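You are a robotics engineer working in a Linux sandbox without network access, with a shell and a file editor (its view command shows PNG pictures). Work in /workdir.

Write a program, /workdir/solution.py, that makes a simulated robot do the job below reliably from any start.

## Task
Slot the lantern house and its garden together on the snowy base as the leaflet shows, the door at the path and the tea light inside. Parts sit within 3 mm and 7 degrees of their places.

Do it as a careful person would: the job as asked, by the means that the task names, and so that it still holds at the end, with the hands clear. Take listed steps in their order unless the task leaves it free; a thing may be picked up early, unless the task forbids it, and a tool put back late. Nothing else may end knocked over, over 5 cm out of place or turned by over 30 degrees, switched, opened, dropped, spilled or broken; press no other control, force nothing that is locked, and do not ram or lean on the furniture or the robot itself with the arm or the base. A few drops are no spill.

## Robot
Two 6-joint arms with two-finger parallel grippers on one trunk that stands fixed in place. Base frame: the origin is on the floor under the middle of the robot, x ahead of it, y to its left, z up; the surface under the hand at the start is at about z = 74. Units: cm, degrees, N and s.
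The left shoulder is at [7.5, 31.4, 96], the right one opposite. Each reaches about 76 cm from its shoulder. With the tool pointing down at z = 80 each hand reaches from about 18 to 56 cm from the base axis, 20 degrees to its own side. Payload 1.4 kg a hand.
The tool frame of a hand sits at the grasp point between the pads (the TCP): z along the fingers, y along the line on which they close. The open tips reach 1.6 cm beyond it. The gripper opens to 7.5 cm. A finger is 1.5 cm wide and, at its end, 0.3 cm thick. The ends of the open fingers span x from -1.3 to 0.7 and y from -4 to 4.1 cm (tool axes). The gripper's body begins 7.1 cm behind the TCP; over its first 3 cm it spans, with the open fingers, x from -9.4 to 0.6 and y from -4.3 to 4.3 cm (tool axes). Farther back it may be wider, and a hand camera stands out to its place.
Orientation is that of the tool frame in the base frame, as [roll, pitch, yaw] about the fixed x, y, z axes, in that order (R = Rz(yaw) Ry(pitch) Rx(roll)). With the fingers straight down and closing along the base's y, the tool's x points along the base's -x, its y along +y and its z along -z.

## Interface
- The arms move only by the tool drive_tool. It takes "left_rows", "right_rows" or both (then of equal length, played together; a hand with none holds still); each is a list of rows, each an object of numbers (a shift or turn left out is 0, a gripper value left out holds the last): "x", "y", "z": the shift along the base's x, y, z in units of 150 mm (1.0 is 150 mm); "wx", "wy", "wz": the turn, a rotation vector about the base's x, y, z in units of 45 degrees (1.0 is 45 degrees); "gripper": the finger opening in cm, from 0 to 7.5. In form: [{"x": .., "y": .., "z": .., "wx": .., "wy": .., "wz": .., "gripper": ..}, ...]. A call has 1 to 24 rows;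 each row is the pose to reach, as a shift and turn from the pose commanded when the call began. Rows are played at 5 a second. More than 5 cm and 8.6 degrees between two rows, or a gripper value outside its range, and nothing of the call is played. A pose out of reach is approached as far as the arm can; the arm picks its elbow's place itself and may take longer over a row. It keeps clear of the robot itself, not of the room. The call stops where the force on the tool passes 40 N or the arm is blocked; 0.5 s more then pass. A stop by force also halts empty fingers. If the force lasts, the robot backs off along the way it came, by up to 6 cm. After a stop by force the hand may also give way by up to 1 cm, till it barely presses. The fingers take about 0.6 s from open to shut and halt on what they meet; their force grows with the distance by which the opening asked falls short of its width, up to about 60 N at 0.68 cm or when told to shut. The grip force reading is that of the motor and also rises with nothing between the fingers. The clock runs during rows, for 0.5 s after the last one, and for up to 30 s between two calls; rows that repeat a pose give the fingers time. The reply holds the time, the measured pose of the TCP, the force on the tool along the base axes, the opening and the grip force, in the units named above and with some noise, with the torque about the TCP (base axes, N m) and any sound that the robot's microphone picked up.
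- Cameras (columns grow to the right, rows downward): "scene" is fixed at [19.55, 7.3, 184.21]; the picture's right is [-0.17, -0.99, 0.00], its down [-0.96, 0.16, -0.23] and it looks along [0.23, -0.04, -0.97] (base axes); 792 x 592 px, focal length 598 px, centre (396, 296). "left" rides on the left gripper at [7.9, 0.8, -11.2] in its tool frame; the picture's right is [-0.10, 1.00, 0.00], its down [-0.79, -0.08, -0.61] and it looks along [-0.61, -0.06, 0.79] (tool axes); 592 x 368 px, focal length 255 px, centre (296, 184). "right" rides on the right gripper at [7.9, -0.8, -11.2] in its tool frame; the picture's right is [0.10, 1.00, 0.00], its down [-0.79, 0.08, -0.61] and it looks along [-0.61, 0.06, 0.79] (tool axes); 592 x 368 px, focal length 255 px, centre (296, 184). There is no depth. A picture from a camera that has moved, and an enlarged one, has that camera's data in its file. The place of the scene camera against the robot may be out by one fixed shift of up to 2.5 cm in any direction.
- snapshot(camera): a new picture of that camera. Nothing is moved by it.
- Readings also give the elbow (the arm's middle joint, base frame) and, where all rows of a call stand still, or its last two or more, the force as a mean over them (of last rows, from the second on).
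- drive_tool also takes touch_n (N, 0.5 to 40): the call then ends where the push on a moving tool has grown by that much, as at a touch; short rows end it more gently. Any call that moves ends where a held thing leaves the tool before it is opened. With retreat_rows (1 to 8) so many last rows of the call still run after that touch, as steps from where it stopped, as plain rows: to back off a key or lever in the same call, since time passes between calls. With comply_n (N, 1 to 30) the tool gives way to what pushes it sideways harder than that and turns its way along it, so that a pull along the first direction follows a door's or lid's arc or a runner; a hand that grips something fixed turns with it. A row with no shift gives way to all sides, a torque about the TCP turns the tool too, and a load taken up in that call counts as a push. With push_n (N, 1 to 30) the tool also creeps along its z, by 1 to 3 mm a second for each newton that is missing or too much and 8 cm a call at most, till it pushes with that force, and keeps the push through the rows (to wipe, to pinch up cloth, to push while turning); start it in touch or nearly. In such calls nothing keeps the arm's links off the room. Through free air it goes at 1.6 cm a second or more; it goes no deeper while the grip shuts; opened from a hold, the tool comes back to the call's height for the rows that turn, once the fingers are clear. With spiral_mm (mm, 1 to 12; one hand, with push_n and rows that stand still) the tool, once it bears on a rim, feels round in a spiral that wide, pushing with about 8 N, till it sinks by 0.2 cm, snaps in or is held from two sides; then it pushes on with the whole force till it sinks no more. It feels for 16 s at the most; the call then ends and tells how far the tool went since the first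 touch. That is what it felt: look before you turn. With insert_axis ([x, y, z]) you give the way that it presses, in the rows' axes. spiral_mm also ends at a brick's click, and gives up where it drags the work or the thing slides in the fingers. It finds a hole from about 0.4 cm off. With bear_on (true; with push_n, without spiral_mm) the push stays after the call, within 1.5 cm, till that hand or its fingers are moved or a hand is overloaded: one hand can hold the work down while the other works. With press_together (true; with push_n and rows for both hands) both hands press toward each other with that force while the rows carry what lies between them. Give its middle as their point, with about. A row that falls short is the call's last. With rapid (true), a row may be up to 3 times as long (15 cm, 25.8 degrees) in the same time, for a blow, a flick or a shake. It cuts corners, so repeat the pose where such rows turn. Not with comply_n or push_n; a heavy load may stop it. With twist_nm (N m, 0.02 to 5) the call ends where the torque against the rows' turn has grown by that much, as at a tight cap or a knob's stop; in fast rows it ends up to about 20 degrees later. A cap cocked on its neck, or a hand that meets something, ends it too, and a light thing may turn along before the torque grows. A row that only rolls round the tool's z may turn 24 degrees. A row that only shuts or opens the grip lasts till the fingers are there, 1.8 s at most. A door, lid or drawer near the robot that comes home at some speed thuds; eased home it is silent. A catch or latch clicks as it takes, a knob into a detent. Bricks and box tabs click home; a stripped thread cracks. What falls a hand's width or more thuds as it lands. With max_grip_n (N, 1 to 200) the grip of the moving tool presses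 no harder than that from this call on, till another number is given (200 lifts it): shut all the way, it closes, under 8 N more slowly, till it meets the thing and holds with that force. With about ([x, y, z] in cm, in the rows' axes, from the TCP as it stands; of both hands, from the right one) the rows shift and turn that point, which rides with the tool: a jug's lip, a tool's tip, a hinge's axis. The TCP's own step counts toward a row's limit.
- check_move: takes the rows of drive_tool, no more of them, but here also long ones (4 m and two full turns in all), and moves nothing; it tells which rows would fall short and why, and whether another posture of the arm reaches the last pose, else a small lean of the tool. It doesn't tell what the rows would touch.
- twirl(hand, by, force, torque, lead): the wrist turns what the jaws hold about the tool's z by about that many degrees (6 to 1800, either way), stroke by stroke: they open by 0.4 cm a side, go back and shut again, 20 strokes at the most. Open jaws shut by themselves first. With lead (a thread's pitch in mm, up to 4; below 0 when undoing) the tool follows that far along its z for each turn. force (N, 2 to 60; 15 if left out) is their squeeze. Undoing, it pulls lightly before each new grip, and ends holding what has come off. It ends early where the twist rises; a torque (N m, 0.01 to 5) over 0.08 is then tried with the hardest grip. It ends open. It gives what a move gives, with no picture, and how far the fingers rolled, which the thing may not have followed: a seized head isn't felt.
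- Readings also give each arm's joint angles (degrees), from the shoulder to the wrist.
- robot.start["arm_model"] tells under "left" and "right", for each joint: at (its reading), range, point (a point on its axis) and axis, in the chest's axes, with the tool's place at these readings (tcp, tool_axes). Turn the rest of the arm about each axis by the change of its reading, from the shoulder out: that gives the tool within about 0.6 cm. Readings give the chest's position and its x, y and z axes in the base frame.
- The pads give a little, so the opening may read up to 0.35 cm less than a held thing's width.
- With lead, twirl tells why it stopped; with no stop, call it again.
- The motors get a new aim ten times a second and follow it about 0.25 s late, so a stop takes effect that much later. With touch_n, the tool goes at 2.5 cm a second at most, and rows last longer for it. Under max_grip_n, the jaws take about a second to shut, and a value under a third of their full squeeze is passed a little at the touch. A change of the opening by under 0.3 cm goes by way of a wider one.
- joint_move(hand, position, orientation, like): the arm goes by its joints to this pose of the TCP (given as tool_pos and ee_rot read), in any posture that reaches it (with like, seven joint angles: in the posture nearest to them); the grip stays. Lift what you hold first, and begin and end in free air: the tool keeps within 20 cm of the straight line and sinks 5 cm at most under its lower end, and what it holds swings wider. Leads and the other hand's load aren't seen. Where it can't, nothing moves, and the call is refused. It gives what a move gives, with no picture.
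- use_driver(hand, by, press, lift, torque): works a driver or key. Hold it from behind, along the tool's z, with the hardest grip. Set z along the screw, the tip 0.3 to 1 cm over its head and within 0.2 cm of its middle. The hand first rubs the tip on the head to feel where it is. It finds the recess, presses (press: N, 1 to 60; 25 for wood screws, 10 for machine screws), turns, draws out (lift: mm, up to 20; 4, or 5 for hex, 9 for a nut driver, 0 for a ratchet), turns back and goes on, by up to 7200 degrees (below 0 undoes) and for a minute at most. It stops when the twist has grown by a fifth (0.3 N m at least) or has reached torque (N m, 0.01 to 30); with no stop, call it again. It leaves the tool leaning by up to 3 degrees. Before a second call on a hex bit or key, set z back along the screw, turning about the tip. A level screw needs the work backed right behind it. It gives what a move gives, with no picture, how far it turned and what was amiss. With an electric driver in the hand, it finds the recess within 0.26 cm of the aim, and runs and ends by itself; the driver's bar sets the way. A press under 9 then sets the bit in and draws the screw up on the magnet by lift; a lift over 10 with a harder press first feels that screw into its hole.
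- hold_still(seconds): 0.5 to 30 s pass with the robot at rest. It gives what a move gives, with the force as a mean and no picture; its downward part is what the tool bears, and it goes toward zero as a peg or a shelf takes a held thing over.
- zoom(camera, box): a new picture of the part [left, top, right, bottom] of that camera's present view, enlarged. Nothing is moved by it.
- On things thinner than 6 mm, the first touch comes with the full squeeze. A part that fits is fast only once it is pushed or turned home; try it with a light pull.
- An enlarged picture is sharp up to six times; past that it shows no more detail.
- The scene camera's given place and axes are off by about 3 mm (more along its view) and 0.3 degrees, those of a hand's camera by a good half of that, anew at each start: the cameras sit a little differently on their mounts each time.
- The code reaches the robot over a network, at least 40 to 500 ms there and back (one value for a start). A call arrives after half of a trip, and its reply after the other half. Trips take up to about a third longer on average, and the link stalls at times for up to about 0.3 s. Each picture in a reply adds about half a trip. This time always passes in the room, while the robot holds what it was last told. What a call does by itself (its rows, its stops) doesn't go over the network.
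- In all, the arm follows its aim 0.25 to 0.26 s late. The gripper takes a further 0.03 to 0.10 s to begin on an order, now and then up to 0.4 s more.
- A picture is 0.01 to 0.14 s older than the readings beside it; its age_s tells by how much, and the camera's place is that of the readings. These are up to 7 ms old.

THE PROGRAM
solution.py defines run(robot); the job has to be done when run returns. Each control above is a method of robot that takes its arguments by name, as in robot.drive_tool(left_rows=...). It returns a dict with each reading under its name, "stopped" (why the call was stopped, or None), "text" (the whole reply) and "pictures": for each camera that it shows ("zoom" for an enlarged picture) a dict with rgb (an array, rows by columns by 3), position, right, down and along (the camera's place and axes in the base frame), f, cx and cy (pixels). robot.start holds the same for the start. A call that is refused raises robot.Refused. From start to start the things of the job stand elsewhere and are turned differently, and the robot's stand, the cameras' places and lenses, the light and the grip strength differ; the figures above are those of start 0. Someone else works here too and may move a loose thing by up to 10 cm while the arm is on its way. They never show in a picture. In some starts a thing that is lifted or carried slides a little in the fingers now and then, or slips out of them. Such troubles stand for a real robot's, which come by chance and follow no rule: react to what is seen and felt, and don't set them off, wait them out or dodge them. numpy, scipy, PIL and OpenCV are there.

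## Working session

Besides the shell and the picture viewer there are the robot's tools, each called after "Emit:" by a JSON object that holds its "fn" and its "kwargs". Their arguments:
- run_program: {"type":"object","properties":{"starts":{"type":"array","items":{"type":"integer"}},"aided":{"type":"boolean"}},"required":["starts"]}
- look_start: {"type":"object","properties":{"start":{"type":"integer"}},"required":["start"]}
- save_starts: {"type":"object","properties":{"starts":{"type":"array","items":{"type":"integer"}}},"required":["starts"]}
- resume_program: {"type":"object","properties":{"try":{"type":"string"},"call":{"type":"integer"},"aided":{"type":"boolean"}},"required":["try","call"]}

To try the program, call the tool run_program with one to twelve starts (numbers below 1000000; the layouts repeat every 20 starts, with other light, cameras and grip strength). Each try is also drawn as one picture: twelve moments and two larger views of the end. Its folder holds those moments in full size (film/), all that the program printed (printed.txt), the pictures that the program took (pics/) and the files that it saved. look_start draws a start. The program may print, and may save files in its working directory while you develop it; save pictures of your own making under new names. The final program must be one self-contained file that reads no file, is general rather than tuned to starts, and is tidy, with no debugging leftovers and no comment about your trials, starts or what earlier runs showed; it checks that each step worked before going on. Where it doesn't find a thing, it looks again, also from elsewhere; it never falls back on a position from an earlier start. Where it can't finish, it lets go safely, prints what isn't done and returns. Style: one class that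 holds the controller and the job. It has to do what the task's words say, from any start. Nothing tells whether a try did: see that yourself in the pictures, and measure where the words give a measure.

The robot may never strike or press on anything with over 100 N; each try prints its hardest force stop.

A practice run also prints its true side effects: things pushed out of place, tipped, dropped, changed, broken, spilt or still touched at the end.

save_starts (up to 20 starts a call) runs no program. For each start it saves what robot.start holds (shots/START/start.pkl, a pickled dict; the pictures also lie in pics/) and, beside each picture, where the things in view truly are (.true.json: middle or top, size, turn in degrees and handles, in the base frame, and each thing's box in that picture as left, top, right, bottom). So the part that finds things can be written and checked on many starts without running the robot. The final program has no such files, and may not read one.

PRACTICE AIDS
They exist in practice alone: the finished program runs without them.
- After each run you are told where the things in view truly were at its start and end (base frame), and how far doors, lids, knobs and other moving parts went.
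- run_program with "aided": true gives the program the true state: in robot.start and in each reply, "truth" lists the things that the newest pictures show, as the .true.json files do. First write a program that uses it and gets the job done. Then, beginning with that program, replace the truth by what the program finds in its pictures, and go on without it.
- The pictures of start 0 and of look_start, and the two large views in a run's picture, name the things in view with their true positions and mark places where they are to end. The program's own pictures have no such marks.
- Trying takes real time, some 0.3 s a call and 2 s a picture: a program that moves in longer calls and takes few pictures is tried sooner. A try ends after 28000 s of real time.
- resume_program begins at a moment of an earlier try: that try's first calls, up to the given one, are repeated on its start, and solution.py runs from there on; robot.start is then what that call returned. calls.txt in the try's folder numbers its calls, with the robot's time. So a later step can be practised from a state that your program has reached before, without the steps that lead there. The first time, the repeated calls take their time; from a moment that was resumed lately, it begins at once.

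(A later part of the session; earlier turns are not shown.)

Emit:
{"fn": "run_program", "kwargs": {"starts": [60,61,62,63,64,65,66,67,68,69,70,71], "aided": true}}

```text
start 60: the program ran to its end; ended at 1117 s after 679 calls; force stops 0; side effects: none; picture: runs/023_start60/film.png
truly, at the start (base frame, cm): snowy base middle [55.8, 13.0, 76.2], turned -102.0 degrees; battery tea light middle [65.5, 37.3, 76.3], turned -38.0 degrees; door wall middle [37.5, 33.5, 78.2], turned -90.0 degrees; window wall middle [43.0, 33.5, 78.2], turned -90.0 degrees; gable wall middle [40.5, -4.5, 79.5], turned 0.0 degrees; gable wall middle [40.5, -9.7, 79.5], turned 0.0 degrees; folded roof middle [37.7, -22.7, 77.9], turned 98.0 degrees; chimney middle [67.6, -13.5, 75.3], turned -64.0 degrees; tabbed tree half middle [48.5, 38.0, 78.8], turned -90.0 degrees; pointed tree half middle [38.5, -15.2, 79.0], turned 0.0 degrees; tabbed tree half middle [48.5, 29.5, 78.8], turned -90.0 degrees; pointed tree half middle [47.0, -15.2, 79.0], turned 0.0 degrees; picket fence middle [54.5, 37.5, 76.8], turned -90.0 degrees; snowman middle [54.5, 29.0, 78.1], turned -90.0 degrees
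truly, at the end (base frame, cm): snowy base middle [41.1, 10.6, 76.2], turned 137.0 degrees; battery tea light middle [66.9, 35.7, 75.7], turned -31.0 degrees; door wall middle [37.5, 33.5, 78.2], turned -90.0 degrees; window wall middle [43.0, 33.5, 78.2], turned -90.0 degrees; gable wall middle [40.5, -4.5, 79.5], turned 0.0 degrees; gable wall middle [40.5, -9.7, 79.5], turned 0.0 degrees; folded roof middle [37.7, -22.7, 77.9], turned 98.0 degrees; chimney middle [67.6, -13.5, 75.3], turned -64.0 degrees; tabbed tree half middle [48.5, 38.0, 78.8], turned -90.0 degrees; pointed tree half middle [38.5, -15.2, 79.0], turned 0.0 degrees; tabbed tree half middle [48.5, 29.5, 78.8], turned -90.0 degrees; pointed tree half middle [47.0, -15.2, 79.0], turned 0.0 degrees; picket fence middle [54.5, 37.5, 76.8], turned -90.0 degrees; snowman middle [54.5, 29.0, 78.1], turned -90.0 degrees
the tea light did not go in; looking round
the tea light did not go in; looking round
the tea light did not go in; looking round
the tea light did not go in; looking round
no hand can bring the tea light to its place; looking round
no hand can bring the tea light to its place; looking round
no hand can bring the tea light to its place; looking round
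no hand can bring the tea light to its place; looking round
Stopping: there was no headway
Not in place: tea light, door wall, window wall, first gable, second gable, roof, chimney, first tabbed half, second tabbed half, first pointed half, second pointed half, snowman, fence

start 61: the program ran to its end; ended at 1990 s after 1183 calls; force stops 0; side effects: none; picture: runs/023_start61/film.png
truly, at the start (base frame, cm): snowy base middle [47.6, -0.2, 76.2], turned 177.0 degrees; battery tea light middle [61.5, 29.2, 76.3], turned 117.0 degrees; door wall middle [33.4, 24.3, 78.2], turned -91.0 degrees; window wall middle [38.9, 24.3, 78.2], turned -91.0 degrees; gable wall middle [35.9, -13.7, 79.5], turned -1.0 degrees; gable wall middle [35.8, -18.9, 79.5], turned -1.0 degrees; folded roof middle [52.0, -25.3, 78.3], turned 92.0 degrees; chimney middle [56.1, 11.8, 76.9], turned 30.0 degrees; tabbed tree half middle [44.4, 28.7, 78.8], turned -91.0 degrees; pointed tree half middle [33.8, -24.4, 79.0], turned -1.0 degrees; tabbed tree half middle [44.3, 20.2, 78.8], turned -91.0 degrees; pointed tree half middle [42.3, -24.5, 79.0], turned -1.0 degrees; picket fence middle [50.4, 28.1, 76.8], turned -91.0 degrees; snowman middle [50.3, 19.7, 78.1], turned -91.0 degrees; teal project board middle [45.1, 2.7, 74.9], turned -91.0 degrees
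truly, at the end (base frame, cm): snowy base middle [36.8, 0.5, 76.2], turned 135.0 degrees; battery tea light middle [35.1, -1.3, 78.8], turned 105.0 degrees; door wall middle [37.0, 0.7, 79.4], turned -45.0 degrees; window wall middle [33.0, -3.2, 79.4], turned -46.0 degrees; gable wall middle [37.5, -3.8, 81.7], turned 44.0 degrees; gable wall middle [34.1, 7.3, 80.2], turned 179.0 degrees; folded roof middle [52.0, -25.6, 78.3], turned 92.0 degrees; chimney middle [56.1, 11.8, 76.9], turned 30.0 degrees; tabbed tree half middle [44.4, 28.7, 78.8], turned -91.0 degrees; pointed tree half middle [33.8, -24.4, 79.0], turned -1.0 degrees; tabbed tree half middle [44.3, 20.2, 78.8], turned -91.0 degrees; pointed tree half middle [42.3, -24.5, 79.0], turned -1.0 degrees; picket fence middle [50.4, 28.1, 76.8], turned -91.0 degrees; snowman middle [50.3, 19.7, 78.1], turned -91.0 degrees
the tea light is not where it was; looking round
the second gable did not go in; looking round
the second gable did not go in; looking round
the second gable did not go in; looking round
the second gable did not go in; looking round
the second gable did not go in; looking round
the second gable did not go in; looking round
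the second gable did not go in; looking round
Stopping: there was no headway
Not in place: second gable, roof, chimney, first tabbed half, second tabbed half, first pointed half, second pointed half, snowman, fence

start 62: the program ran to its end; ended at 1380 s after 733 calls; force stops 0; side effects: none; picture: runs/023_start62/film.png
truly, at the start (base frame, cm): snowy base middle [42.2, 1.9, 76.2], turned 46.0 degrees; battery tea light middle [49.6, 24.0, 76.6], turned -143.0 degrees; door wall middle [27.9, 23.8, 78.2], turned -89.0 degrees; window wall middle [33.4, 23.9, 78.2], turned -89.0 degrees; gable wall middle [31.4, -14.1, 79.5], turned 1.0 degrees; gable wall middle [31.5, -19.3, 79.5], turned 1.0 degrees; folded roof middle [50.1, -28.6, 77.9], turned -140.0 degrees; chimney middle [21.2, 0.0, 76.0], turned -116.0 degrees; tabbed tree half middle [38.8, 28.5, 78.8], turned -89.0 degrees; pointed tree half middle [29.6, -24.8, 79.0], turned 1.0 degrees; tabbed tree half middle [38.9, 20.0, 78.8], turned -89.0 degrees; pointed tree half middle [38.1, -24.7, 79.0], turned 1.0 degrees; picket fence middle [44.8, 28.1, 76.8], turned -89.0 degrees; snowman middle [44.9, 19.6, 78.1], turned -89.0 degrees; teal project board middle [40.2, 2.5, 74.9], turned -89.0 degrees
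truly, at the end (base frame, cm): snowy base middle [36.3, 0.0, 76.2], turned 135.0 degrees; battery tea light middle [34.5, -1.7, 78.8], turned 168.0 degrees; door wall middle [36.5, 0.2, 79.4], turned -45.0 degrees; window wall middle [32.6, -3.8, 79.4], turned -45.0 degrees; gable wall middle [37.1, -4.3, 81.7], turned 45.0 degrees; folded roof middle [34.5, -1.7, 85.1], turned 135.0 degrees; chimney middle [33.1, -0.3, 87.7], turned 135.0 degrees; tabbed tree half middle [31.3, 6.7, 80.0], turned -45.0 degrees; pointed tree half middle [31.3, 6.7, 81.2], turned 45.0 degrees; tabbed tree half middle [39.8, -8.3, 80.0], turned -45.0 degrees; pointed tree half middle [39.8, -8.3, 81.2], turned 45.0 degrees; picket fence middle [44.1, 0.5, 78.1], turned -45.0 degrees; snowman middle [38.1, 6.1, 79.3], turned 135.0 degrees
The lantern house and its garden are built.

start 63: the program ran to its end; ended at 1026 s after 438 calls; force stops 1, the hardest at 40 N; side effects: none; picture: runs/023_start63/film.png
truly, at the start (base frame, cm): snowy base middle [34.0, 11.0, 76.2], turned -3.0 degrees; battery tea light middle [50.1, 25.7, 76.2], turned 94.0 degrees; door wall middle [21.6, 29.0, 78.2], turned -88.0 degrees; window wall middle [27.1, 29.2, 78.2], turned -88.0 degrees; gable wall middle [25.9, -8.9, 79.5], turned 2.0 degrees; gable wall middle [26.0, -14.1, 79.5], turned 2.0 degrees; folded roof middle [33.2, -27.3, 77.9], turned 160.0 degrees; chimney middle [42.8, -14.1, 76.9], turned -20.0 degrees; tabbed tree half middle [32.5, 33.9, 78.8], turned -88.0 degrees; pointed tree half middle [24.2, -19.6, 79.0], turned 2.0 degrees; tabbed tree half middle [32.7, 25.4, 78.8], turned -88.0 degrees; pointed tree half middle [32.7, -19.4, 79.0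], turned 2.0 degrees; picket fence middle [38.5, 33.6, 76.8], turned -88.0 degrees; snowman middle [38.7, 25.1, 78.1], turned -88.0 degrees; teal project board middle [34.3, 7.9, 74.9], turned -88.0 degrees; lantern house leaflet middle [65.6, 1.6, 87.3], turned -88.0 degrees
truly, at the end (base frame, cm): snowy base middle [34.0, 11.1, 76.2], turned -3.0 degrees; battery tea light middle [34.1, 13.5, 78.8], turned 138.0 degrees; door wall middle [34.0, 10.7, 79.4], turned -3.0 degrees; window wall middle [34.3, 16.4, 79.4], turned -3.0 degrees; gable wall middle [45.7, -2.0, 75.0], turned -50.0 degrees; gable wall middle [26.0, -14.1, 79.5], turned 2.0 degrees; folded roof middle [33.2, -27.3, 77.9], turned 160.0 degrees; chimney middle [42.0, -13.7, 76.9], turned 3.0 degrees; tabbed tree half middle [32.5, 33.9, 78.8], turned -88.0 degrees; pointed tree half middle [24.2, -19.6, 79.0], turned 2.0 degrees; tabbed tree half middle [32.7, 25.4, 78.8], turned -88.0 degrees; pointed tree half middle [32.7, -19.4, 79.0], turned 2.0 degrees; picket fence middle [38.5, 33.6, 76.8], turned -88.0 degrees; snowman middle [38.7, 25.1, 78.1], turned -88.0 degrees
the first gable slipped out of the fingers; looking round
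the fingers missed the first gable; looking round
no hand can bring the first gable to its place; looking round
the fingers missed the first gable; looking round
the fingers missed the first gable; looking round
the first gable is not where it was; looking round
the fingers missed the first gable; looking round
the fingers missed the first gable; looking round
the left arm was stopped on its way; looking round
the fingers missed the first gable; looking round
Stopping: there was no headway
Not in place: first gable, second gable, roof, chimney, first tabbed half, second tabbed half, first pointed half, second pointed half, snowman, fence

start 64: the program ran to its end; ended at 1046 s after 534 calls; force stops 0; side effects: none; picture: runs/023_start64/film.png
truly, at the start (base frame, cm): snowy base middle [43.5, 9.4, 76.2], turned 94.0 degrees; battery tea light middle [58.0, 12.1, 76.6], turned -76.0 degrees; door wall middle [36.2, 29.3, 78.2], turned -91.0 degrees; window wall middle [41.7, 29.2, 78.2], turned -91.0 degrees; gable wall middle [38.4, -8.8, 79.5], turned -1.0 degrees; gable wall middle [38.3, -14.0, 79.5], turned -1.0 degrees; folded roof middle [44.1, -28.6, 77.9], turned -127.0 degrees; chimney middle [58.6, 18.1, 76.9], turned -43.0 degrees; tabbed tree half middle [47.3, 33.6, 78.8], turned -91.0 degrees; pointed tree half middle [36.2, -19.4, 79.0], turned -1.0 degrees; tabbed tree half middle [47.1, 25.1, 78.8], turned -91.0 degrees; pointed tree half middle [44.7, -19.6, 79.0], turned -1.0 degrees; picket fence middle [53.3, 32.9, 76.8], turned -91.0 degrees; snowman middle [53.1, 24.5, 78.1], turned -91.0 degrees; teal project board middle [47.7, 7.5, 74.9], turned -91.0 degrees
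truly, at the end (base frame, cm): snowy base middle [39.8, 7.7, 76.2], turned 118.0 degrees; door wall middle [40.1, 7.8, 79.4], turned 119.0 degrees; window wall middle [35.2, 5.1, 79.4], turned 119.0 degrees; gable wall middle [39.3, 3.3, 81.7], turned 28.0 degrees; folded roof middle [37.6, 6.5, 85.1], turned 119.0 degrees; chimney middle [60.0, 17.5, 76.9], turned -41.0 degrees; tabbed tree half middle [47.3, 33.6, 78.8], turned -91.0 degrees; pointed tree half middle [36.2, -19.4, 79.0], turned -1.0 degrees; tabbed tree half middle [47.1, 25.1, 78.8], turned -91.0 degrees; pointed tree half middle [44.7, -19.6, 79.0], turned -1.0 degrees; picket fence middle [53.3, 32.9, 76.8], turned -91.0 degrees; snowman middle [53.1, 24.4, 78.1], turned -91.0 degrees
no hand can bring the tea light to its place; looking round
the right camera did not find its bearings; looking round
no hand can bring the tea light to its place; looking round
no hand can bring the tea light to its place; looking round
no hand can bring the tea light to its place; looking round
the right hand has no free way; looking round
the left hand has no free way; looking round
the left hand has no free way; looking round
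the left hand has no free way; looking round
the left hand has no free way; looking round
the left hand has no free way; looking round
the left hand has no free way; looking round
the left hand has no free way; looking round
the left hand has no free way; looking round
the left hand has no free way; looking round
the left hand has no free way; looking round
the left hand has no free way; looking round
the left hand has no free way; looking round
the left hand has no free way; looking round
the left hand has no free way; looking round
the left hand has no free way; looking round
the left hand has no free way; looking round
the left hand has no free way; looking round
the left hand has no free way; looking round
Stopping: there was no headway
Not in place: chimney, first tabbed half, second tabbed half, first pointed half, second pointed half, snowman, fence

start 65: the program ran to its end; ended at 1637 s after 877 calls; force stops 0; side effects: none; picture: runs/023_start65/film.png
truly, at the start (base frame, cm): snowy base middle [50.6, 6.1, 76.2], turned -19.0 degrees; battery tea light middle [65.6, 23.8, 76.3], turned 98.0 degrees; door wall middle [37.5, 28.5, 78.2], turned -90.0 degrees; window wall middle [43.0, 28.5, 78.2], turned -90.0 degrees; gable wall middle [40.5, -9.5, 79.5], turned 0.0 degrees; gable wall middle [40.5, -14.7, 79.5], turned 0.0 degrees; folded roof middle [59.7, -18.1, 78.3], turned -132.0 degrees; chimney middle [58.5, -8.2, 76.9], turned 2.0 degrees; tabbed tree half middle [48.5, 33.0, 78.8], turned -90.0 degrees; pointed tree half middle [38.5, -20.2, 79.0], turned 0.0 degrees; tabbed tree half middle [48.5, 24.5, 78.8], turned -90.0 degrees; pointed tree half middle [47.0, -20.2, 79.0], turned 0.0 degrees; picket fence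 middle [54.5, 32.5, 76.8], turned -90.0 degrees; snowman middle [54.5, 24.0, 78.1], turned -90.0 degrees
truly, at the end (base frame, cm): snowy base middle [41.1, 7.1, 76.2], turned 120.0 degrees; battery tea light middle [38.9, 5.8, 78.8], turned 121.0 degrees; door wall middle [41.4, 7.3, 79.4], turned -60.0 degrees; window wall middle [36.5, 4.4, 79.4], turned -60.0 degrees; gable wall middle [40.8, 2.8, 81.7], turned 30.0 degrees; gable wall middle [37.2, 9.0, 81.7], turned 31.0 degrees; folded roof middle [38.9, 5.9, 85.1], turned 120.0 degrees; chimney middle [37.9, 7.6, 87.7], turned 120.0 degrees; tabbed tree half middle [38.0, 14.9, 80.0], turned 120.0 degrees; pointed tree half middle [38.0, 14.9, 81.2], turned 30.0 degrees; tabbed tree half middle [42.2, -1.8, 80.0], turned -60.0 degrees; pointed tree half middle [42.3, -1.8, 81.2], turned 31.0 degrees; picket fence middle [48.7, 5.6, 78.1], turned 121.0 degrees; snowman middle [44.4, 12.5, 79.3], turned 120.0 degrees
The lantern house and its garden are built.

start 66: the program ran to its end; ended at 1438 s after 961 calls; force stops 0; side effects: none; picture: runs/023_start66/film.png
truly, at the start (base frame, cm): snowy base middle [40.1, 10.8, 76.2], turned 5.0 degrees; battery tea light middle [55.4, 37.9, 76.6], turned 137.0 degrees; door wall middle [29.7, 29.7, 78.2], turned -89.0 degrees; window wall middle [35.2, 29.8, 78.2], turned -89.0 degrees; gable wall middle [33.3, -8.2, 79.5], turned 1.0 degrees; gable wall middle [33.4, -13.4, 79.5], turned 1.0 degrees; folded roof middle [46.8, -4.1, 78.3], turned -179.0 degrees; chimney middle [60.4, 13.0, 76.0], turned -113.0 degrees; tabbed tree half middle [40.7, 34.4, 78.8], turned -89.0 degrees; pointed tree half middle [31.5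, -19.0, 79.0], turned 1.0 degrees; tabbed tree half middle [40.8, 25.9, 78.8], turned -89.0 degrees; pointed tree half middle [40.0, -18.8, 79.0], turned 1.0 degrees; picket fence middle [46.7, 34.0, 76.8], turned -89.0 degrees; snowman middle [46.8, 25.5, 78.1], turned -89.0 degrees; teal project board middle [42.1, 8.4, 74.9], turned -89.0 degrees
truly, at the end (base frame, cm): snowy base middle [34.3, 6.2, 76.2], turned 106.0 degrees; battery tea light middle [31.9, 5.5, 78.8], turned 73.0 degrees; door wall middle [34.6, 6.3, 79.4], turned -75.0 degrees; window wall middle [29.2, 4.7, 79.4], turned -75.0 degrees; gable wall middle [32.9, 2.0, 81.7], turned 16.0 degrees; folded roof middle [31.9, 5.5, 85.1], turned 105.0 degrees; chimney middle [31.4, 7.4, 87.7], turned -75.0 degrees; tabbed tree half middle [33.2, 14.6, 80.0], turned 105.0 degrees; pointed tree half middle [33.3, 14.6, 81.2], turned 16.0 degrees; tabbed tree half middle [33.1, -2.7, 80.0], turned -74.0 degrees; pointed tree half middle [33.1, -2.7, 81.2], turned 15.0 degrees; picket fence middle [41.3, 2.8, 78.1], turned 105.0 degrees; snowman middle [38.9, 10.6, 79.3], turned 105.0 degrees
the roof is not where it was; looking round
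the second tabbed half did not go in; looking round
the second tabbed half did not go in; looking round
The lantern house and its garden are built.

start 67: the program ran to its end; ended at 1255 s after 774 calls; force stops 0; side effects: none; picture: runs/023_start67/film.png
truly, at the start (base frame, cm): snowy base middle [45.7, 12.8, 76.2], turned 96.0 degrees; battery tea light middle [51.3, 34.7, 76.6], turned 57.0 degrees; door wall middle [27.5, 33.5, 78.2], turned -90.0 degrees; window wall middle [33.0, 33.5, 78.2], turned -90.0 degrees; gable wall middle [30.5, -4.5, 79.5], turned 0.0 degrees; gable wall middle [30.5, -9.7, 79.5], turned 0.0 degrees; folded roof middle [31.6, -23.9, 77.9], turned -164.0 degrees; chimney middle [43.8, -26.7, 76.0], turned -129.0 degrees; tabbed tree half middle [38.5, 38.0, 78.8], turned -90.0 degrees; pointed tree half middle [28.5, -15.2, 79.0], turned 0.0 degrees; tabbed tree half middle [38.5, 29.5, 78.8], turned -90.0 degrees; pointed tree half middle [37.0, -15.2, 79.0], turned 0.0 degrees; picket fence middle [44.5, 37.5, 76.8], turned -90.0 degrees; snowman middle [44.5, 29.0, 78.1], turned -90.0 degrees; teal project board middle [39.5, 12.0, 74.9], turned -90.0 degrees
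truly, at the end (base frame, cm): snowy base middle [31.1, 10.1, 76.2], turned 90.0 degrees; battery tea light middle [28.6, 10.1, 78.8], turned 92.0 degrees; door wall middle [31.5, 10.1, 79.4], turned 89.0 degrees; window wall middle [25.9, 10.1, 79.4], turned 89.0 degrees; gable wall middle [28.6, 6.5, 81.7], turned 0.0 degrees; gable wall middle [28.7, 13.7, 81.7], turned 0.0 degrees; folded roof middle [28.7, 10.3, 85.1], turned 89.0 degrees; chimney middle [28.7, 12.3, 87.7], turned -91.0 degrees; tabbed tree half middle [32.4, 18.3, 80.0], turned 90.0 degrees; pointed tree half middle [32.4, 18.3, 81.2], turned 0.0 degrees; tabbed tree half middle [27.7, 1.7, 80.0], turned -90.0 degrees; pointed tree half middle [27.7, 1.7, 81.2], turned 0.0 degrees; picket fence middle [36.9, 4.8, 78.1], turned 90.0 degrees; snowman middle [36.8, 13.0, 79.3], turned 90.0 degrees
the chimney slipped out of the fingers; looking round
The lantern house and its garden are built.

start 68: the program ran to its end; ended at 1324 s after 712 calls; force stops 0; side effects: none; picture: runs/023_start68/film.png
truly, at the start (base frame, cm): snowy base middle [43.5, 17.0, 76.2], turned -90.0 degrees; battery tea light middle [61.0, 43.8, 76.2], turned -84.0 degrees; door wall middle [32.5, 38.5, 78.2], turned -90.0 degrees; window wall middle [38.0, 38.5, 78.2], turned -90.0 degrees; gable wall middle [35.5, 0.5, 79.5], turned 0.0 degrees; gable wall middle [35.5, -4.7, 79.5], turned 0.0 degrees; folded roof middle [38.8, -18.7, 77.9], turned -175.0 degrees; chimney middle [56.6, 27.7, 76.9], turned 110.0 degrees; tabbed tree half middle [43.5, 43.0, 78.8], turned -90.0 degrees; pointed tree half middle [33.5, -10.2, 79.0], turned 0.0 degrees; tabbed tree half middle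 [43.5, 34.5, 78.8], turned -90.0 degrees; pointed tree half middle [42.0, -10.2, 79.0], turned 0.0 degrees; picket fence middle [49.5, 42.5, 76.8], turned -90.0 degrees; snowman middle [49.5, 34.0, 78.1], turned -90.0 degrees; teal project board middle [44.5, 17.0, 74.9], turned -90.0 degrees
truly, at the end (base frame, cm): snowy base middle [40.5, 16.9, 76.2], turned -104.0 degrees; battery tea light middle [43.0, 16.2, 78.8], turned -57.0 degrees; door wall middle [40.3, 17.0, 79.4], turned 76.0 degrees; window wall middle [45.7, 15.6, 79.4], turned 76.0 degrees; gable wall middle [43.9, 19.8, 81.7], turned -14.0 degrees; gable wall middle [42.1, 12.8, 81.7], turned -14.0 degrees; folded roof middle [43.0, 16.5, 85.2], turned -104.0 degrees; chimney middle [42.6, 14.5, 87.7], turned 76.0 degrees; tabbed tree half middle [37.3, 9.1, 80.0], turned 75.0 degrees; pointed tree half middle [37.3, 9.1, 81.2], turned -14.0 degrees; tabbed tree half middle [46.0, 24.1, 80.0], turned -104.0 degrees; pointed tree half middle [46.0, 24.1, 81.2], turned -14.0 degrees; picket fence middle [36.2, 23.3, 78.1], turned -104.0 degrees; snowman middle [34.4, 15.4, 79.3], turned -104.0 degrees; teal project board middle [44.5, 17.0, 74.9], turned -90.0 degrees
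The lantern house and its garden are built.

start 69: the program ran to its end; ended at 1072 s after 534 calls; force stops 0; side effects: none; picture: runs/023_start69/film.png
truly, at the start (base frame, cm): snowy base middle [62.0, 10.7, 76.2], turned 91.0 degrees; battery tea light middle [64.4, 37.6, 76.6], turned 113.0 degrees; door wall middle [40.1, 29.4, 78.2], turned -86.0 degrees; window wall middle [45.6, 29.7, 78.2], turned -86.0 degrees; gable wall middle [45.4, -8.4, 79.5], turned 4.0 degrees; gable wall middle [45.8, -13.6, 79.5], turned 4.0 degrees; folded roof middle [63.8, -10.9, 78.3], turned 104.0 degrees; chimney middle [44.8, 20.5, 76.9], turned -23.0 degrees; tabbed tree half middle [50.8, 34.6, 78.8], turned -86.0 degrees; pointed tree half middle [44.1, -19.2, 79.0], turned 4.0 degrees; tabbed tree half middle [51.3, 26.1, 78.8], turned -86.0 degrees; pointed tree half middle [52.6, -18.6, 79.0], turned 4.0 degrees; picket fence middle [56.8, 34.4, 76.8], turned -86.0 degrees; snowman middle [57.3, 26.0, 78.1], turned -86.0 degrees
truly, at the end (base frame, cm): snowy base middle [45.2, 8.3, 76.2], turned 139.0 degrees; battery tea light middle [43.6, 6.4, 78.8], turned 134.0 degrees; door wall middle [45.5, 8.6, 79.4], turned -42.0 degrees; window wall middle [41.7, 4.4, 79.4], turned -42.0 degrees; gable wall middle [46.3, 4.1, 81.7], turned 48.0 degrees; gable wall middle [40.9, 8.9, 81.7], turned 48.0 degrees; folded roof middle [43.5, 6.5, 85.1], turned 138.0 degrees; chimney middle [64.1, 30.4, 76.9], turned 4.0 degrees; tabbed tree half middle [50.8, 34.6, 78.8], turned -86.0 degrees; pointed tree half middle [44.1, -19.2, 79.0], turned 4.0 degrees; tabbed tree half middle [51.3, 26.1, 78.8], turned -86.0 degrees; pointed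 tree half middle [52.6, -18.6, 79.0], turned 4.0 degrees; picket fence middle [56.8, 34.4, 76.8], turned -86.0 degrees; snowman middle [57.3, 26.0, 78.1], turned -86.0 degrees
the fingers missed the chimney; looking round
the left camera did not find its bearings; looking round
no hand can bring the chimney to its place; looking round
no hand can bring the chimney to its place; looking round
no hand can bring the chimney to its place; looking round
no hand can bring the chimney to its place; looking round
no hand can bring the chimney to its place; looking round
no hand can bring the chimney to its place; looking round
no hand can bring the chimney to its place; looking round
Stopping: there was no headway
Not in place: chimney, first tabbed half, second tabbed half, first pointed half, second pointed half, snowman, fence

start 70: the program ran to its end; ended at 1246 s after 757 calls; force stops 0; side effects: none; picture: runs/023_start70/film.png
truly, at the start (base frame, cm): snowy base middle [34.5, 12.1, 76.2], turned 19.0 degrees; battery tea light middle [52.4, 15.7, 76.6], turned 118.0 degrees; door wall middle [26.5, 33.5, 78.2], turned -89.0 degrees; window wall middle [32.0, 33.6, 78.2], turned -89.0 degrees; gable wall middle [30.1, -4.5, 79.5], turned 1.0 degrees; gable wall middle [30.2, -9.7, 79.5], turned 1.0 degrees; folded roof middle [41.8, -23.5, 77.9], turned -58.0 degrees; chimney middle [59.3, -12.8, 76.0], turned 92.0 degrees; tabbed tree half middle [37.5, 38.1, 78.8], turned -89.0 degrees; pointed tree half middle [28.2, -15.2, 79.0], turned 1.0 degrees; tabbed tree half middle [37.6, 29.6, 78.8], turned -89.0 degrees; pointed tree half middle [36.7, -15.1, 79.0], turned 1.0 degrees; picket fence middle [43.5, 37.7, 76.8], turned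 -89.0 degrees; snowman middle [43.6, 29.2, 78.1], turned -89.0 degrees; teal project board middle [38.8, 12.2, 74.9], turned -89.0 degrees; lantern house leaflet middle [69.2, 14.9, 87.3], turned -96.0 degrees
truly, at the end (base frame, cm): snowy base middle [34.5, 12.1, 76.2], turned 19.0 degrees; folded roof middle [33.9, 14.6, 85.1], turned 19.0 degrees; chimney middle [35.9, 15.2, 87.7], turned 19.0 degrees; tabbed tree half middle [42.8, 13.6, 80.0], turned -161.0 degrees; pointed tree half middle [42.8, 13.6, 81.2], turned -71.0 degrees; tabbed tree half middle [25.6, 12.7, 80.0], turned -161.0 degrees; picket fence middle [31.4, 4.9, 78.1], turned -161.0 degrees; snowman middle [39.2, 7.6, 79.3], turned 18.0 degrees
The lantern house and its garden are built.

start 71: the program ran to its end; ended at 1049 s after 660 calls; force stops 0; side effects: none; picture: runs/023_start71/film.png
truly, at the start (base frame, cm): snowy base middle [33.5, 9.4, 76.1], turned -170.0 degrees; battery tea light middle [53.9, 33.6, 76.6], turned -7.0 degrees; door wall middle [28.3, 34.0, 78.2], turned -88.0 degrees; window wall middle [33.8, 34.2, 78.2], turned -88.0 degrees; gable wall middle [32.6, -3.8, 79.5], turned 2.0 degrees; gable wall middle [32.8, -9.0, 79.5], turned 2.0 degrees; folded roof middle [44.5, -22.1, 77.9], turned 117.0 degrees; chimney middle [54.2, -13.6, 76.9], turned 156.0 degrees; tabbed tree half middle [39.1, 38.9, 78.8], turned -88.0 degrees; pointed tree half middle [31.0, -14.6, 79.0], turned 2.0 degrees; tabbed tree half middle [39.4, 30.4, 78.8], turned -88.0 degrees; pointed tree half middle [39.5, -14.3, 79.0], turned 2.0 degrees; picket fence middle [45.1, 38.6, 76.8], turned -88.0 degrees; snowman middle [45.4, 30.2, 78.1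], turned -88.0 degrees; teal project board middle [41.0, 13.0, 74.9], turned -88.0 degrees
truly, at the end (base frame, cm): snowy base middle [33.5, 9.4, 76.1], turned -170.0 degrees; door wall middle [33.4, 9.7, 79.3], turned -170.0 degrees; window wall middle [34.4, 4.2, 79.3], turned -170.0 degrees; gable wall middle [37.4, 7.6, 81.6], turned -80.0 degrees; gable wall middle [30.3, 6.3, 81.6], turned -80.0 degrees; folded roof middle [34.0, 7.0, 85.1], turned -170.0 degrees; chimney middle [32.0, 6.7, 87.6], turned -170.0 degrees; tabbed tree half middle [25.1, 9.2, 79.8], turned -170.0 degrees; pointed tree half middle [25.0, 9.2, 81.0], turned 100.0 degrees; tabbed tree half middle [42.2, 7.5, 80.0], turned -170.0 degrees; pointed tree half middle [42.2, 7.5, 81.2], turned 100.0 degrees; picket fence middle [37.5, 16.0, 78.0], turned -169.0 degrees; snowman middle [29.5, 14.4, 79.1], turned -170.0 degrees
The lantern house and its garden are built.
```

```bash
cd /workdir; ls; wc -l src/*; grep FINAL runs/023_*/log.txt | cut -c1-400
```

```text
dev
mont.py
pics
runs
shots
show_truth.py
solution.py
src
src_old
src_v1
src_v2
start0
   166 src/a_geometry.py
   258 src/b_models.py
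   417 src/c_vision.py
   159 src/d_job.py
   482 src/e_control.py
   457 src/f_handling.py
    11 src/g_run.py
  1950 total
runs/023_start60/log.txt:2554 c679 FINAL tea light [ -1.75 -38.45  -3.13] yaw -168 tilt 0
runs/023_start60/log.txt:2554 c679 FINAL door wall [ 18.25 -13.99  -1.2 ] yaw 133 tilt 0
runs/023_start60/log.txt:2554 c679 FINAL window wall [ 14.23 -23.34  -1.2 ] yaw 133 tilt 0
runs/023_start60/log.txt:2554 c679 FINAL first gable [-6.26  8.95 -2.2 ] yaw 133 tilt 0
runs/023_start60/log.txt:2554 c679 FINAL second gable [-13.46   8.95  -2.2 ] yaw 133 tilt 0
runs/023_start60/log.txt:2554 c679 FINAL roof [-20.22  24.17  -7.19] yaw -39 tilt 6
runs/023_start60/log.txt:2554 c679 FINAL chimney [-37.82  -2.95 -12.22] yaw 159 tilt 88
runs/023_start60/log.txt:2554 c679 FINAL first tabbed half [ 15.78 -22.37  -1.2 ] yaw 133 tilt 0
runs/023_start60/log.txt:2554 c679 FINAL second tabbed half [ -0.82 -17.67  -1.2 ] yaw 133 tilt 0
runs/023_start60/log.txt:2554 c679 FINAL first pointed half [-13.61  11.35  -2.2 ] yaw 133 tilt 0
runs/023_start60/log.txt:2554 c679 FINAL second pointed half [-23.99  21.84  -2.2 ] yaw 133 tilt 0
runs/023_start60/log.txt:2554 c679 FINAL snowman [ -0.25 -17.    -1.2 ] yaw 133 tilt 0
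runs/023_start60/log.txt:2554 c679 FINAL fence [ 13.75 -23.01  -1.25] yaw 133 tilt 0
runs/023_start61/log.txt:4082 c1183 FINAL tea light [-0.07 -0.03 -0.03] yaw -30 tilt 0
runs/023_start61/log.txt:4082 c1183 FINAL door wall [-0.    0.02 -0.  ] yaw -180 tilt 1
runs/023_start61/log.txt:4082 c1183 FINAL window wall [ 0.07  0.   -0.  ] yaw 179 tilt 0
runs/023_start61/log.txt:4082 c1183 FINAL first gable [ 0.06  0.05 -0.  ] yaw 179 tilt 0
runs/023_start61/log.txt:4082 c1183 FINAL second gable [ 3.12 -5.4  -1.5 ] yaw -46 tilt 50
runs/023_start61/log.txt:4082 c1183 FINAL roof [-29.2    5.21  -6.79] yaw -43 tilt 0
runs/023_start61/log.txt:4082 c1183 FINAL chimney [ -7.66 -24.14 -10.62] yaw -105 tilt 0
runs/023_start61/log.txt:4082 c1183 FINAL first tabbed half [ 16.93 -22.73  -1.2 ] yaw 134 tilt 0
runs/023_start61/log.txt:4082 c1183 FINAL second tabbed half [  0.33 -18.03  -1.2 ] yaw 134 tilt 0
runs/023_start61/log.txt:4082 c1183 FINAL first pointed half [-13.27  10.29  -2.2 ] yaw 134 tilt 0
runs/023_start61/log.txt:4082 c1183 FINAL second pointed half [-29.87  14.99  -2.2 ] yaw 134 tilt 0
runs/023_start61/log.txt:4082 c1183 FINAL snowman [  1.03 -17.52  -1.2 ] yaw 134 tilt 0
runs/023_start61/log.txt:4082 c1183 FINAL fence [ 15.1  -23.33  -1.25] yaw 134 tilt 0
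runs/023_start62/log.txt:2544 c733 FINAL tea light [ 0.07 -0.03 -0.03] yaw 33 tilt 0
runs/023_start62/log.txt:2544 c733 FINAL door wall [-0.    0.02 -0.  ] yaw -180 tilt 0
runs/023_start62/log.txt:2544 c733 FINAL window wall [-0.07  0.   -0.  ] yaw -180 tilt 0
runs/023_start62/log.txt:2544 c733 FINAL first gable [-0.01 -0.03 -0.  ] yaw -180 tilt 0
runs/023_start62/log.txt:2544 c733 FINAL second gable [ 0.01 -0.03 -0.  ] yaw -180 tilt 0
runs/023_start62/log.txt:2544 c733 FINAL roof [ 0.07 -0.03  0.01] yaw 0 tilt 0
runs/023_start62/log.txt:2544 c733 FINAL chimney [ 0.05 -0.03  0.18] yaw 0 tilt 0
runs/023_start62/log.txt:2544 c733 FINAL first tabbed half [-0.04 -0.11 -0.  ] yaw -180 tilt 0
runs/023_start62/log.txt:2544 c733 FINAL second tabbed half [-0.03 -0.   -0.  ] yaw -180 tilt 0
runs/023_start62/log.txt:2544 c733 FINAL first pointed half [-0.04 -0.11 -0.  ] yaw -180 tilt 0
runs/023_start62/log.txt:2544 c733 FINAL second pointed half [-0.03 -0.   -0.  ] yaw -180 tilt 0
runs/023_start62/log.txt:2544 c733 FINAL snowman [ 0.04  0.01 -0.  ] yaw 0 tilt 0
runs/023_start62/log.txt:2544 c733 FINAL fence [ 0.04 -0.07  0.05] yaw -180 tilt 0
runs/023_start63/log.txt:1959 c438 FINAL tea light [-0.03 -0.1  -0.03] yaw 141 tilt 0
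runs/023_start63/log.txt:1959 c438 FINAL door wall [ 0.02 -0.1  -0.  ] yaw 0 tilt 0
runs/023_start63/log.txt:1959 c438 FINAL window wall [ 0.02  0.01 -0.  ] yaw 0 tilt 0
runs/023_start63/log.txt:1959 c438 FINAL first gable [ 15.97 -14.97  -6.7 ] yaw -137 tilt 90
runs/023_start63/log.txt:1959 c438 FINAL second gable [  8.77 -14.97  -6.7 ] yaw -137 tilt 90
runs/023_start63/log.txt:1959 c438 FINAL roof [  1.21 -40.89  -7.19] yaw 163 tilt 6
runs/023_start63/log.txt:1959 c438 FINAL chimney [  7.29 -26.85 -10.62] yaw 6 tilt 0
runs/023_start63/log.txt:1959 c438 FINAL first tabbed half [ 6.25 10.71 -1.2 ] yaw -85 tilt 0
runs/023_start63/log.txt:1959 c438 FINAL second tabbed half [-10.35  15.41  -1.2 ] yaw -85 tilt 0
runs/023_start63/log.txt:1959 c438 FINAL first pointed half [  0.12 -34.67  -2.2 ] yaw -85 tilt 0
runs/023_start63/log.txt:1959 c438 FINAL second pointed half [ -8.   -29.33  -2.2 ] yaw -85 tilt 0
runs/023_start63/log.txt:1959 c438 FINAL snowman [ 0.96 19.83 -1.2 ] yaw -85 tilt 0
runs/023_start63/log.txt:1959 c438 FINAL fence [ 8.52 28.5  -1.25] yaw -85 tilt 0
runs/023_start64/log.txt:2128 c534 FINAL tea light [-0.16 -0.04 -0.03] yaw -102 tilt 0
runs/023_start64/log.txt:2128 c534 FINAL door wall [-0.05 -0.01 -0.  ] yaw 1 tilt 0
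runs/023_start64/log.txt:2128 c534 FINAL window wall [-0.14 -0.02 -0.  ] yaw 1 tilt 0
runs/023_start64/log.txt:2128 c534 FINAL first gable [ 7.11  0.05 -0.  ] yaw -180 tilt 0
runs/023_start64/log.txt:2128 c534 FINAL second gable [-0.09  0.05 -0.  ] yaw -180 tilt 0
runs/023_start64/log.txt:2128 c534 FINAL roof [-0.03  0.01  0.01] yaw 1 tilt 0
runs/023_start64/log.txt:2128 c534 FINAL chimney [ -2.83 -24.94 -10.62] yaw -159 tilt 0
runs/023_start64/log.txt:2128 c534 FINAL first tabbed half [ 20.24 -18.11  -1.2 ] yaw 151 tilt 0
runs/023_start64/log.txt:2128 c534 FINAL second tabbed half [  3.64 -13.41  -1.2 ] yaw 151 tilt 0
runs/023_start64/log.txt:2128 c534 FINAL first pointed half [-13.94  12.4   -2.2 ] yaw 151 tilt 0
runs/023_start64/log.txt:2128 c534 FINAL second pointed half [-30.54  17.1   -2.2 ] yaw 151 tilt 0
runs/023_start64/log.txt:2128 c534 FINAL snowman [  5.5  -13.98  -1.2 ] yaw 151 tilt 0
runs/023_start64/log.txt:2128 c534 FINAL fence [ 21.11 -17.95  -1.25] yaw 151 tilt 0
runs/023_start65/log.txt:2929 c877 FINAL tea light [-0.03  0.06 -0.03] yaw 1 tilt 0
runs/023_start65/log.txt:2929 c877 FINAL door wall [ 0.02 -0.06 -0.  ] yaw -180 tilt 0
runs/023_start65/log.txt:2929 c877 FINAL window wall [-0.04  0.03 -0.  ] yaw -180 tilt 0
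runs/023_start65/log.txt:2929 c877 FINAL first gable [ 0.03 -0.09 -0.  ] yaw -180 tilt 0
runs/023_start65/log.txt:2929 c877 FINAL second gable [-0.   -0.07 -0.  ] yaw -179 tilt 0
runs/023_start65/log.txt:2929 c877 FINAL roof [0.06 0.01 0.01] yaw 0 tilt 0
runs/023_start65/log.txt:2929 c877 FINAL chimney [0.03 0.02 0.18] yaw 0 tilt 0
runs/023_start65/log.txt:2929 c877 FINAL first tabbed half [ 0.04 -0.   -0.  ] yaw -180 tilt 0
runs/023_start65/log.txt:2929 c877 FINAL second tabbed half [ 0.   -0.02 -0.  ] yaw 0 tilt 0
runs/023_start65/log.txt:2929 c877 FINAL first pointed half [-0.01 -0.09 -0.  ] yaw -179 tilt 0
runs/023_start65/log.txt:2929 c877 FINAL second pointed half [ 0.   -0.02 -0.  ] yaw -180 tilt 0
runs/023_start65/log.txt:2929 c877 FINAL snowman [ 0.03  0.04 -0.  ] yaw 0 tilt 0
runs/023_start65/log.txt:2929 c877 FINAL fence [ 0.1  -0.03  0.05] yaw 1 tilt 0
runs/023_start66/log.txt:2981 c961 FINAL tea light [-0.01 -0.   -0.03] yaw -33 tilt 0
runs/023_start66/log.txt:2981 c961 FINAL door wall [ 0.01 -0.02 -0.  ] yaw 179 tilt 0
runs/023_start66/log.txt:2981 c961 FINAL window wall [-0.04  0.02 -0.  ] yaw 179 tilt 0
runs/023_start66/log.txt:2981 c961 FINAL first gable [-0.05  0.   -0.  ] yaw -180 tilt 0
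runs/023_start66/log.txt:2981 c961 FINAL second gable [ 0.  -0.1 -0. ] yaw -180 tilt 0
runs/023_start66/log.txt:2981 c961 FINAL roof [-0.01 -0.    0.01] yaw -1 tilt 0
runs/023_start66/log.txt:2981 c961 FINAL chimney [-0.05 -0.04  0.18] yaw 179 tilt 0
runs/023_start66/log.txt:2981 c961 FINAL first tabbed half [ 0.08  0.11 -0.  ] yaw -180 tilt 0
runs/023_start66/log.txt:2981 c961 FINAL second tabbed half [ 0.08 -0.06 -0.  ] yaw -1 tilt 0
runs/023_start66/log.txt:2981 c961 FINAL first pointed half [ 0.08  0.11 -0.  ] yaw 179 tilt 0
runs/023_start66/log.txt:2981 c961 FINAL second pointed half [ 0.05 -0.15 -0.  ] yaw -180 tilt 0
runs/023_start66/log.txt:2981 c961 FINAL snowman [-0.04 -0.03 -0.  ] yaw -1 tilt 0
runs/023_start66/log.txt:2981 c961 FINAL fence [0.   0.01 0.05] yaw -1 tilt 0
runs/023_start67/log.txt:2459 c774 FINAL tea light [ 0.    0.   -0.03] yaw 2 tilt 0
runs/023_start67/log.txt:2459 c774 FINAL door wall [ 0.  -0.1 -0. ] yaw -1 tilt 0
runs/023_start67/log.txt:2459 c774 FINAL window wall [ 0.  -0.1 -0. ] yaw -1 tilt 0
runs/023_start67/log.txt:2459 c774 FINAL first gable [ 0.  0. -0.] yaw -180 tilt 0
runs/023_start67/log.txt:2459 c774 FINAL second gable [-0.  -0.1 -0. ] yaw -180 tilt 0
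runs/023_start67/log.txt:2459 c774 FINAL roof [ 0.2  -0.1   0.01] yaw -1 tilt 0
runs/023_start67/log.txt:2459 c774 FINAL chimney [ 0.2  -0.1   0.18] yaw 179 tilt 0
runs/023_start67/log.txt:2459 c774 FINAL first tabbed half [-0.1 -0.1 -0. ] yaw -180 tilt 1
runs/023_start67/log.txt:2459 c774 FINAL second tabbed half [-0.1 -0.1 -0. ] yaw 0 tilt 0
runs/023_start67/log.txt:2459 c774 FINAL first pointed half [-0.1 -0.1 -0. ] yaw -180 tilt 0
runs/023_start67/log.txt:2459 c774 FINAL second pointed half [-0.1 -0.1 -0. ] yaw -180 tilt 1
runs/023_start67/log.txt:2459 c774 FINAL snowman [-0.1 -0.1 -0. ] yaw 0 tilt 0
runs/023_start67/log.txt:2459 c774 FINAL fence [-0.1   0.    0.05] yaw 0 tilt 0
runs/023_start68/log.txt:2501 c712 FINAL tea light [ 0.07  0.1  -0.03] yaw 47 tilt 0
runs/023_start68/log.txt:2501 c712 FINAL door wall [-0.05  0.08 -0.  ] yaw -180 tilt 0
runs/023_start68/log.txt:2501 c712 FINAL window wall [ 0.    0.06 -0.  ] yaw -180 tilt 0
runs/023_start68/log.txt:2501 c712 FINAL first gable [-0.04  0.1  -0.  ] yaw 0 tilt 0
runs/023_start68/log.txt:2501 c712 FINAL second gable [-0.01  0.04 -0.  ] yaw 0 tilt 1
runs/023_start68/log.txt:2501 c712 FINAL roof [-0.22  0.02  0.11] yaw 0 tilt 0
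runs/023_start68/log.txt:2501 c712 FINAL chimney [-0.18  0.12  0.18] yaw -180 tilt 0
runs/023_start68/log.txt:2501 c712 FINAL first tabbed half [-0.02  0.09 -0.  ] yaw 0 tilt 0
runs/023_start68/log.txt:2501 c712 FINAL second tabbed half [ 0.04 -0.02 -0.  ] yaw 179 tilt 0
runs/023_start68/log.txt:2501 c712 FINAL first pointed half [-0.02  0.09 -0.  ] yaw 0 tilt 0
runs/023_start68/log.txt:2501 c712 FINAL second pointed half [ 0.04 -0.02 -0.  ] yaw 0 tilt 0
runs/023_start68/log.txt:2501 c712 FINAL snowman [-0.07  0.04 -0.  ] yaw 0 tilt 0
runs/023_start68/log.txt:2501 c712 FINAL fence [0.03 0.08 0.05] yaw 0 tilt 0
runs/023_start69/log.txt:2039 c534 FINAL tea light [-0.04 -0.02 -0.03] yaw -5 tilt 0
runs/023_start69/log.txt:2039 c534 FINAL door wall [-0.03 -0.12 -0.  ] yaw 179 tilt 1
runs/023_start69/log.txt:2039 c534 FINAL window wall [ 0.08 -0.06 -0.  ] yaw 179 tilt 1
runs/023_start69/log.txt:2039 c534 FINAL first gable [ 0.01 -0.05 -0.  ] yaw 179 tilt 0
runs/023_start69/log.txt:2039 c534 FINAL second gable [ 0.04 -0.13 -0.  ] yaw 179 tilt 0
runs/023_start69/log.txt:2039 c534 FINAL roof [ 0.1  -0.03  0.01] yaw -1 tilt 0
runs/023_start69/log.txt:2039 c534 FINAL chimney [ -1.77 -31.58 -10.62] yaw -135 tilt 0
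runs/023_start69/log.txt:2039 c534 FINAL first tabbed half [ 15.37 -20.94  -1.2 ] yaw 135 tilt 0
runs/023_start69/log.txt:2039 c534 FINAL second tabbed half [ -1.23 -16.24  -1.2 ] yaw 135 tilt 0
runs/023_start69/log.txt:2039 c534 FINAL first pointed half [-14.93  11.95  -2.2 ] yaw 135 tilt 0
runs/023_start69/log.txt:2039 c534 FINAL second pointed half [-25.51  22.68  -2.2 ] yaw 135 tilt 0
runs/023_start69/log.txt:2039 c534 FINAL snowman [ -0.52 -15.7   -1.2 ] yaw 135 tilt 0
runs/023_start69/log.txt:2039 c534 FINAL fence [ 13.57 -21.51  -1.25] yaw 135 tilt 0
runs/023_start70/log.txt:2499 c757 FINAL tea light [ 0.12 -0.   -0.03] yaw 135 tilt 0
runs/023_start70/log.txt:2499 c757 FINAL door wall [ 0.09 -0.05 -0.  ] yaw -180 tilt 0
runs/023_start70/log.txt:2499 c757 FINAL window wall [ 0.12 -0.05 -0.  ] yaw -180 tilt 0
runs/023_start70/log.txt:2499 c757 FINAL first gable [ 0.11 -0.03 -0.  ] yaw -180 tilt 0
runs/023_start70/log.txt:2499 c757 FINAL second gable [ 0.12  0.02 -0.  ] yaw -180 tilt 0
runs/023_start70/log.txt:2499 c757 FINAL roof [0.25 0.06 0.01] yaw 0 tilt 0
runs/023_start70/log.txt:2499 c757 FINAL chimney [ 0.33 -0.02  0.18] yaw 0 tilt 0
runs/023_start70/log.txt:2499 c757 FINAL first tabbed half [ 0.08 -0.04 -0.  ] yaw -180 tilt 1
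runs/023_start70/log.txt:2499 c757 FINAL second tabbed half [ 0.04 -0.08 -0.  ] yaw -180 tilt 0
runs/023_start70/log.txt:2499 c757 FINAL first pointed half [ 0.17 -0.07 -0.  ] yaw -1 tilt 0
runs/023_start70/log.txt:2499 c757 FINAL second pointed half [ 0.04 -0.08 -0.  ] yaw -180 tilt 0
runs/023_start70/log.txt:2499 c757 FINAL snowman [-0.02 -0.19 -0.  ] yaw -1 tilt 3
runs/023_start70/log.txt:2499 c757 FINAL fence [-0.08  0.    0.05] yaw -180 tilt 0
runs/023_start71/log.txt:2198 c660 FINAL tea light [ 0.12 -0.08 -0.02] yaw 151 tilt 1
runs/023_start71/log.txt:2198 c660 FINAL door wall [ 0.05 -0.01 -0.  ] yaw 0 tilt 1
runs/023_start71/log.txt:2198 c660 FINAL window wall [ 0.02 -0.02 -0.  ] yaw 0 tilt 1
runs/023_start71/log.txt:2198 c660 FINAL first gable [ 0.07 -0.05 -0.  ] yaw 0 tilt 1
runs/023_start71/log.txt:2198 c660 FINAL second gable [-7.13 -0.05 -0.  ] yaw 0 tilt 1
runs/023_start71/log.txt:2198 c660 FINAL roof [-0.08 -0.05  0.11] yaw 0 tilt 1
runs/023_start71/log.txt:2198 c660 FINAL chimney [-0.05 -0.1   0.18] yaw 0 tilt 1
runs/023_start71/log.txt:2198 c660 FINAL first tabbed half [ 0.06 -0.12  0.1 ] yaw 0 tilt 1
runs/023_start71/log.txt:2198 c660 FINAL second tabbed half [ 0.01 -0.06 -0.1 ] yaw 0 tilt 1
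runs/023_start71/log.txt:2198 c660 FINAL first pointed half [ 0.06 -0.12  0.1 ] yaw -180 tilt 1
runs/023_start71/log.txt:2198 c660 FINAL second pointed half [ 0.11 -0.08 -0.1 ] yaw -180 tilt 1
runs/023_start71/log.txt:2198 c660 FINAL snowman [ 0.07 -0.02 -0.1 ] yaw 0 tilt 1
runs/023_start71/log.txt:2198 c660 FINAL fence [ 0.11 -0.01  0.05] yaw 1 tilt 1
```

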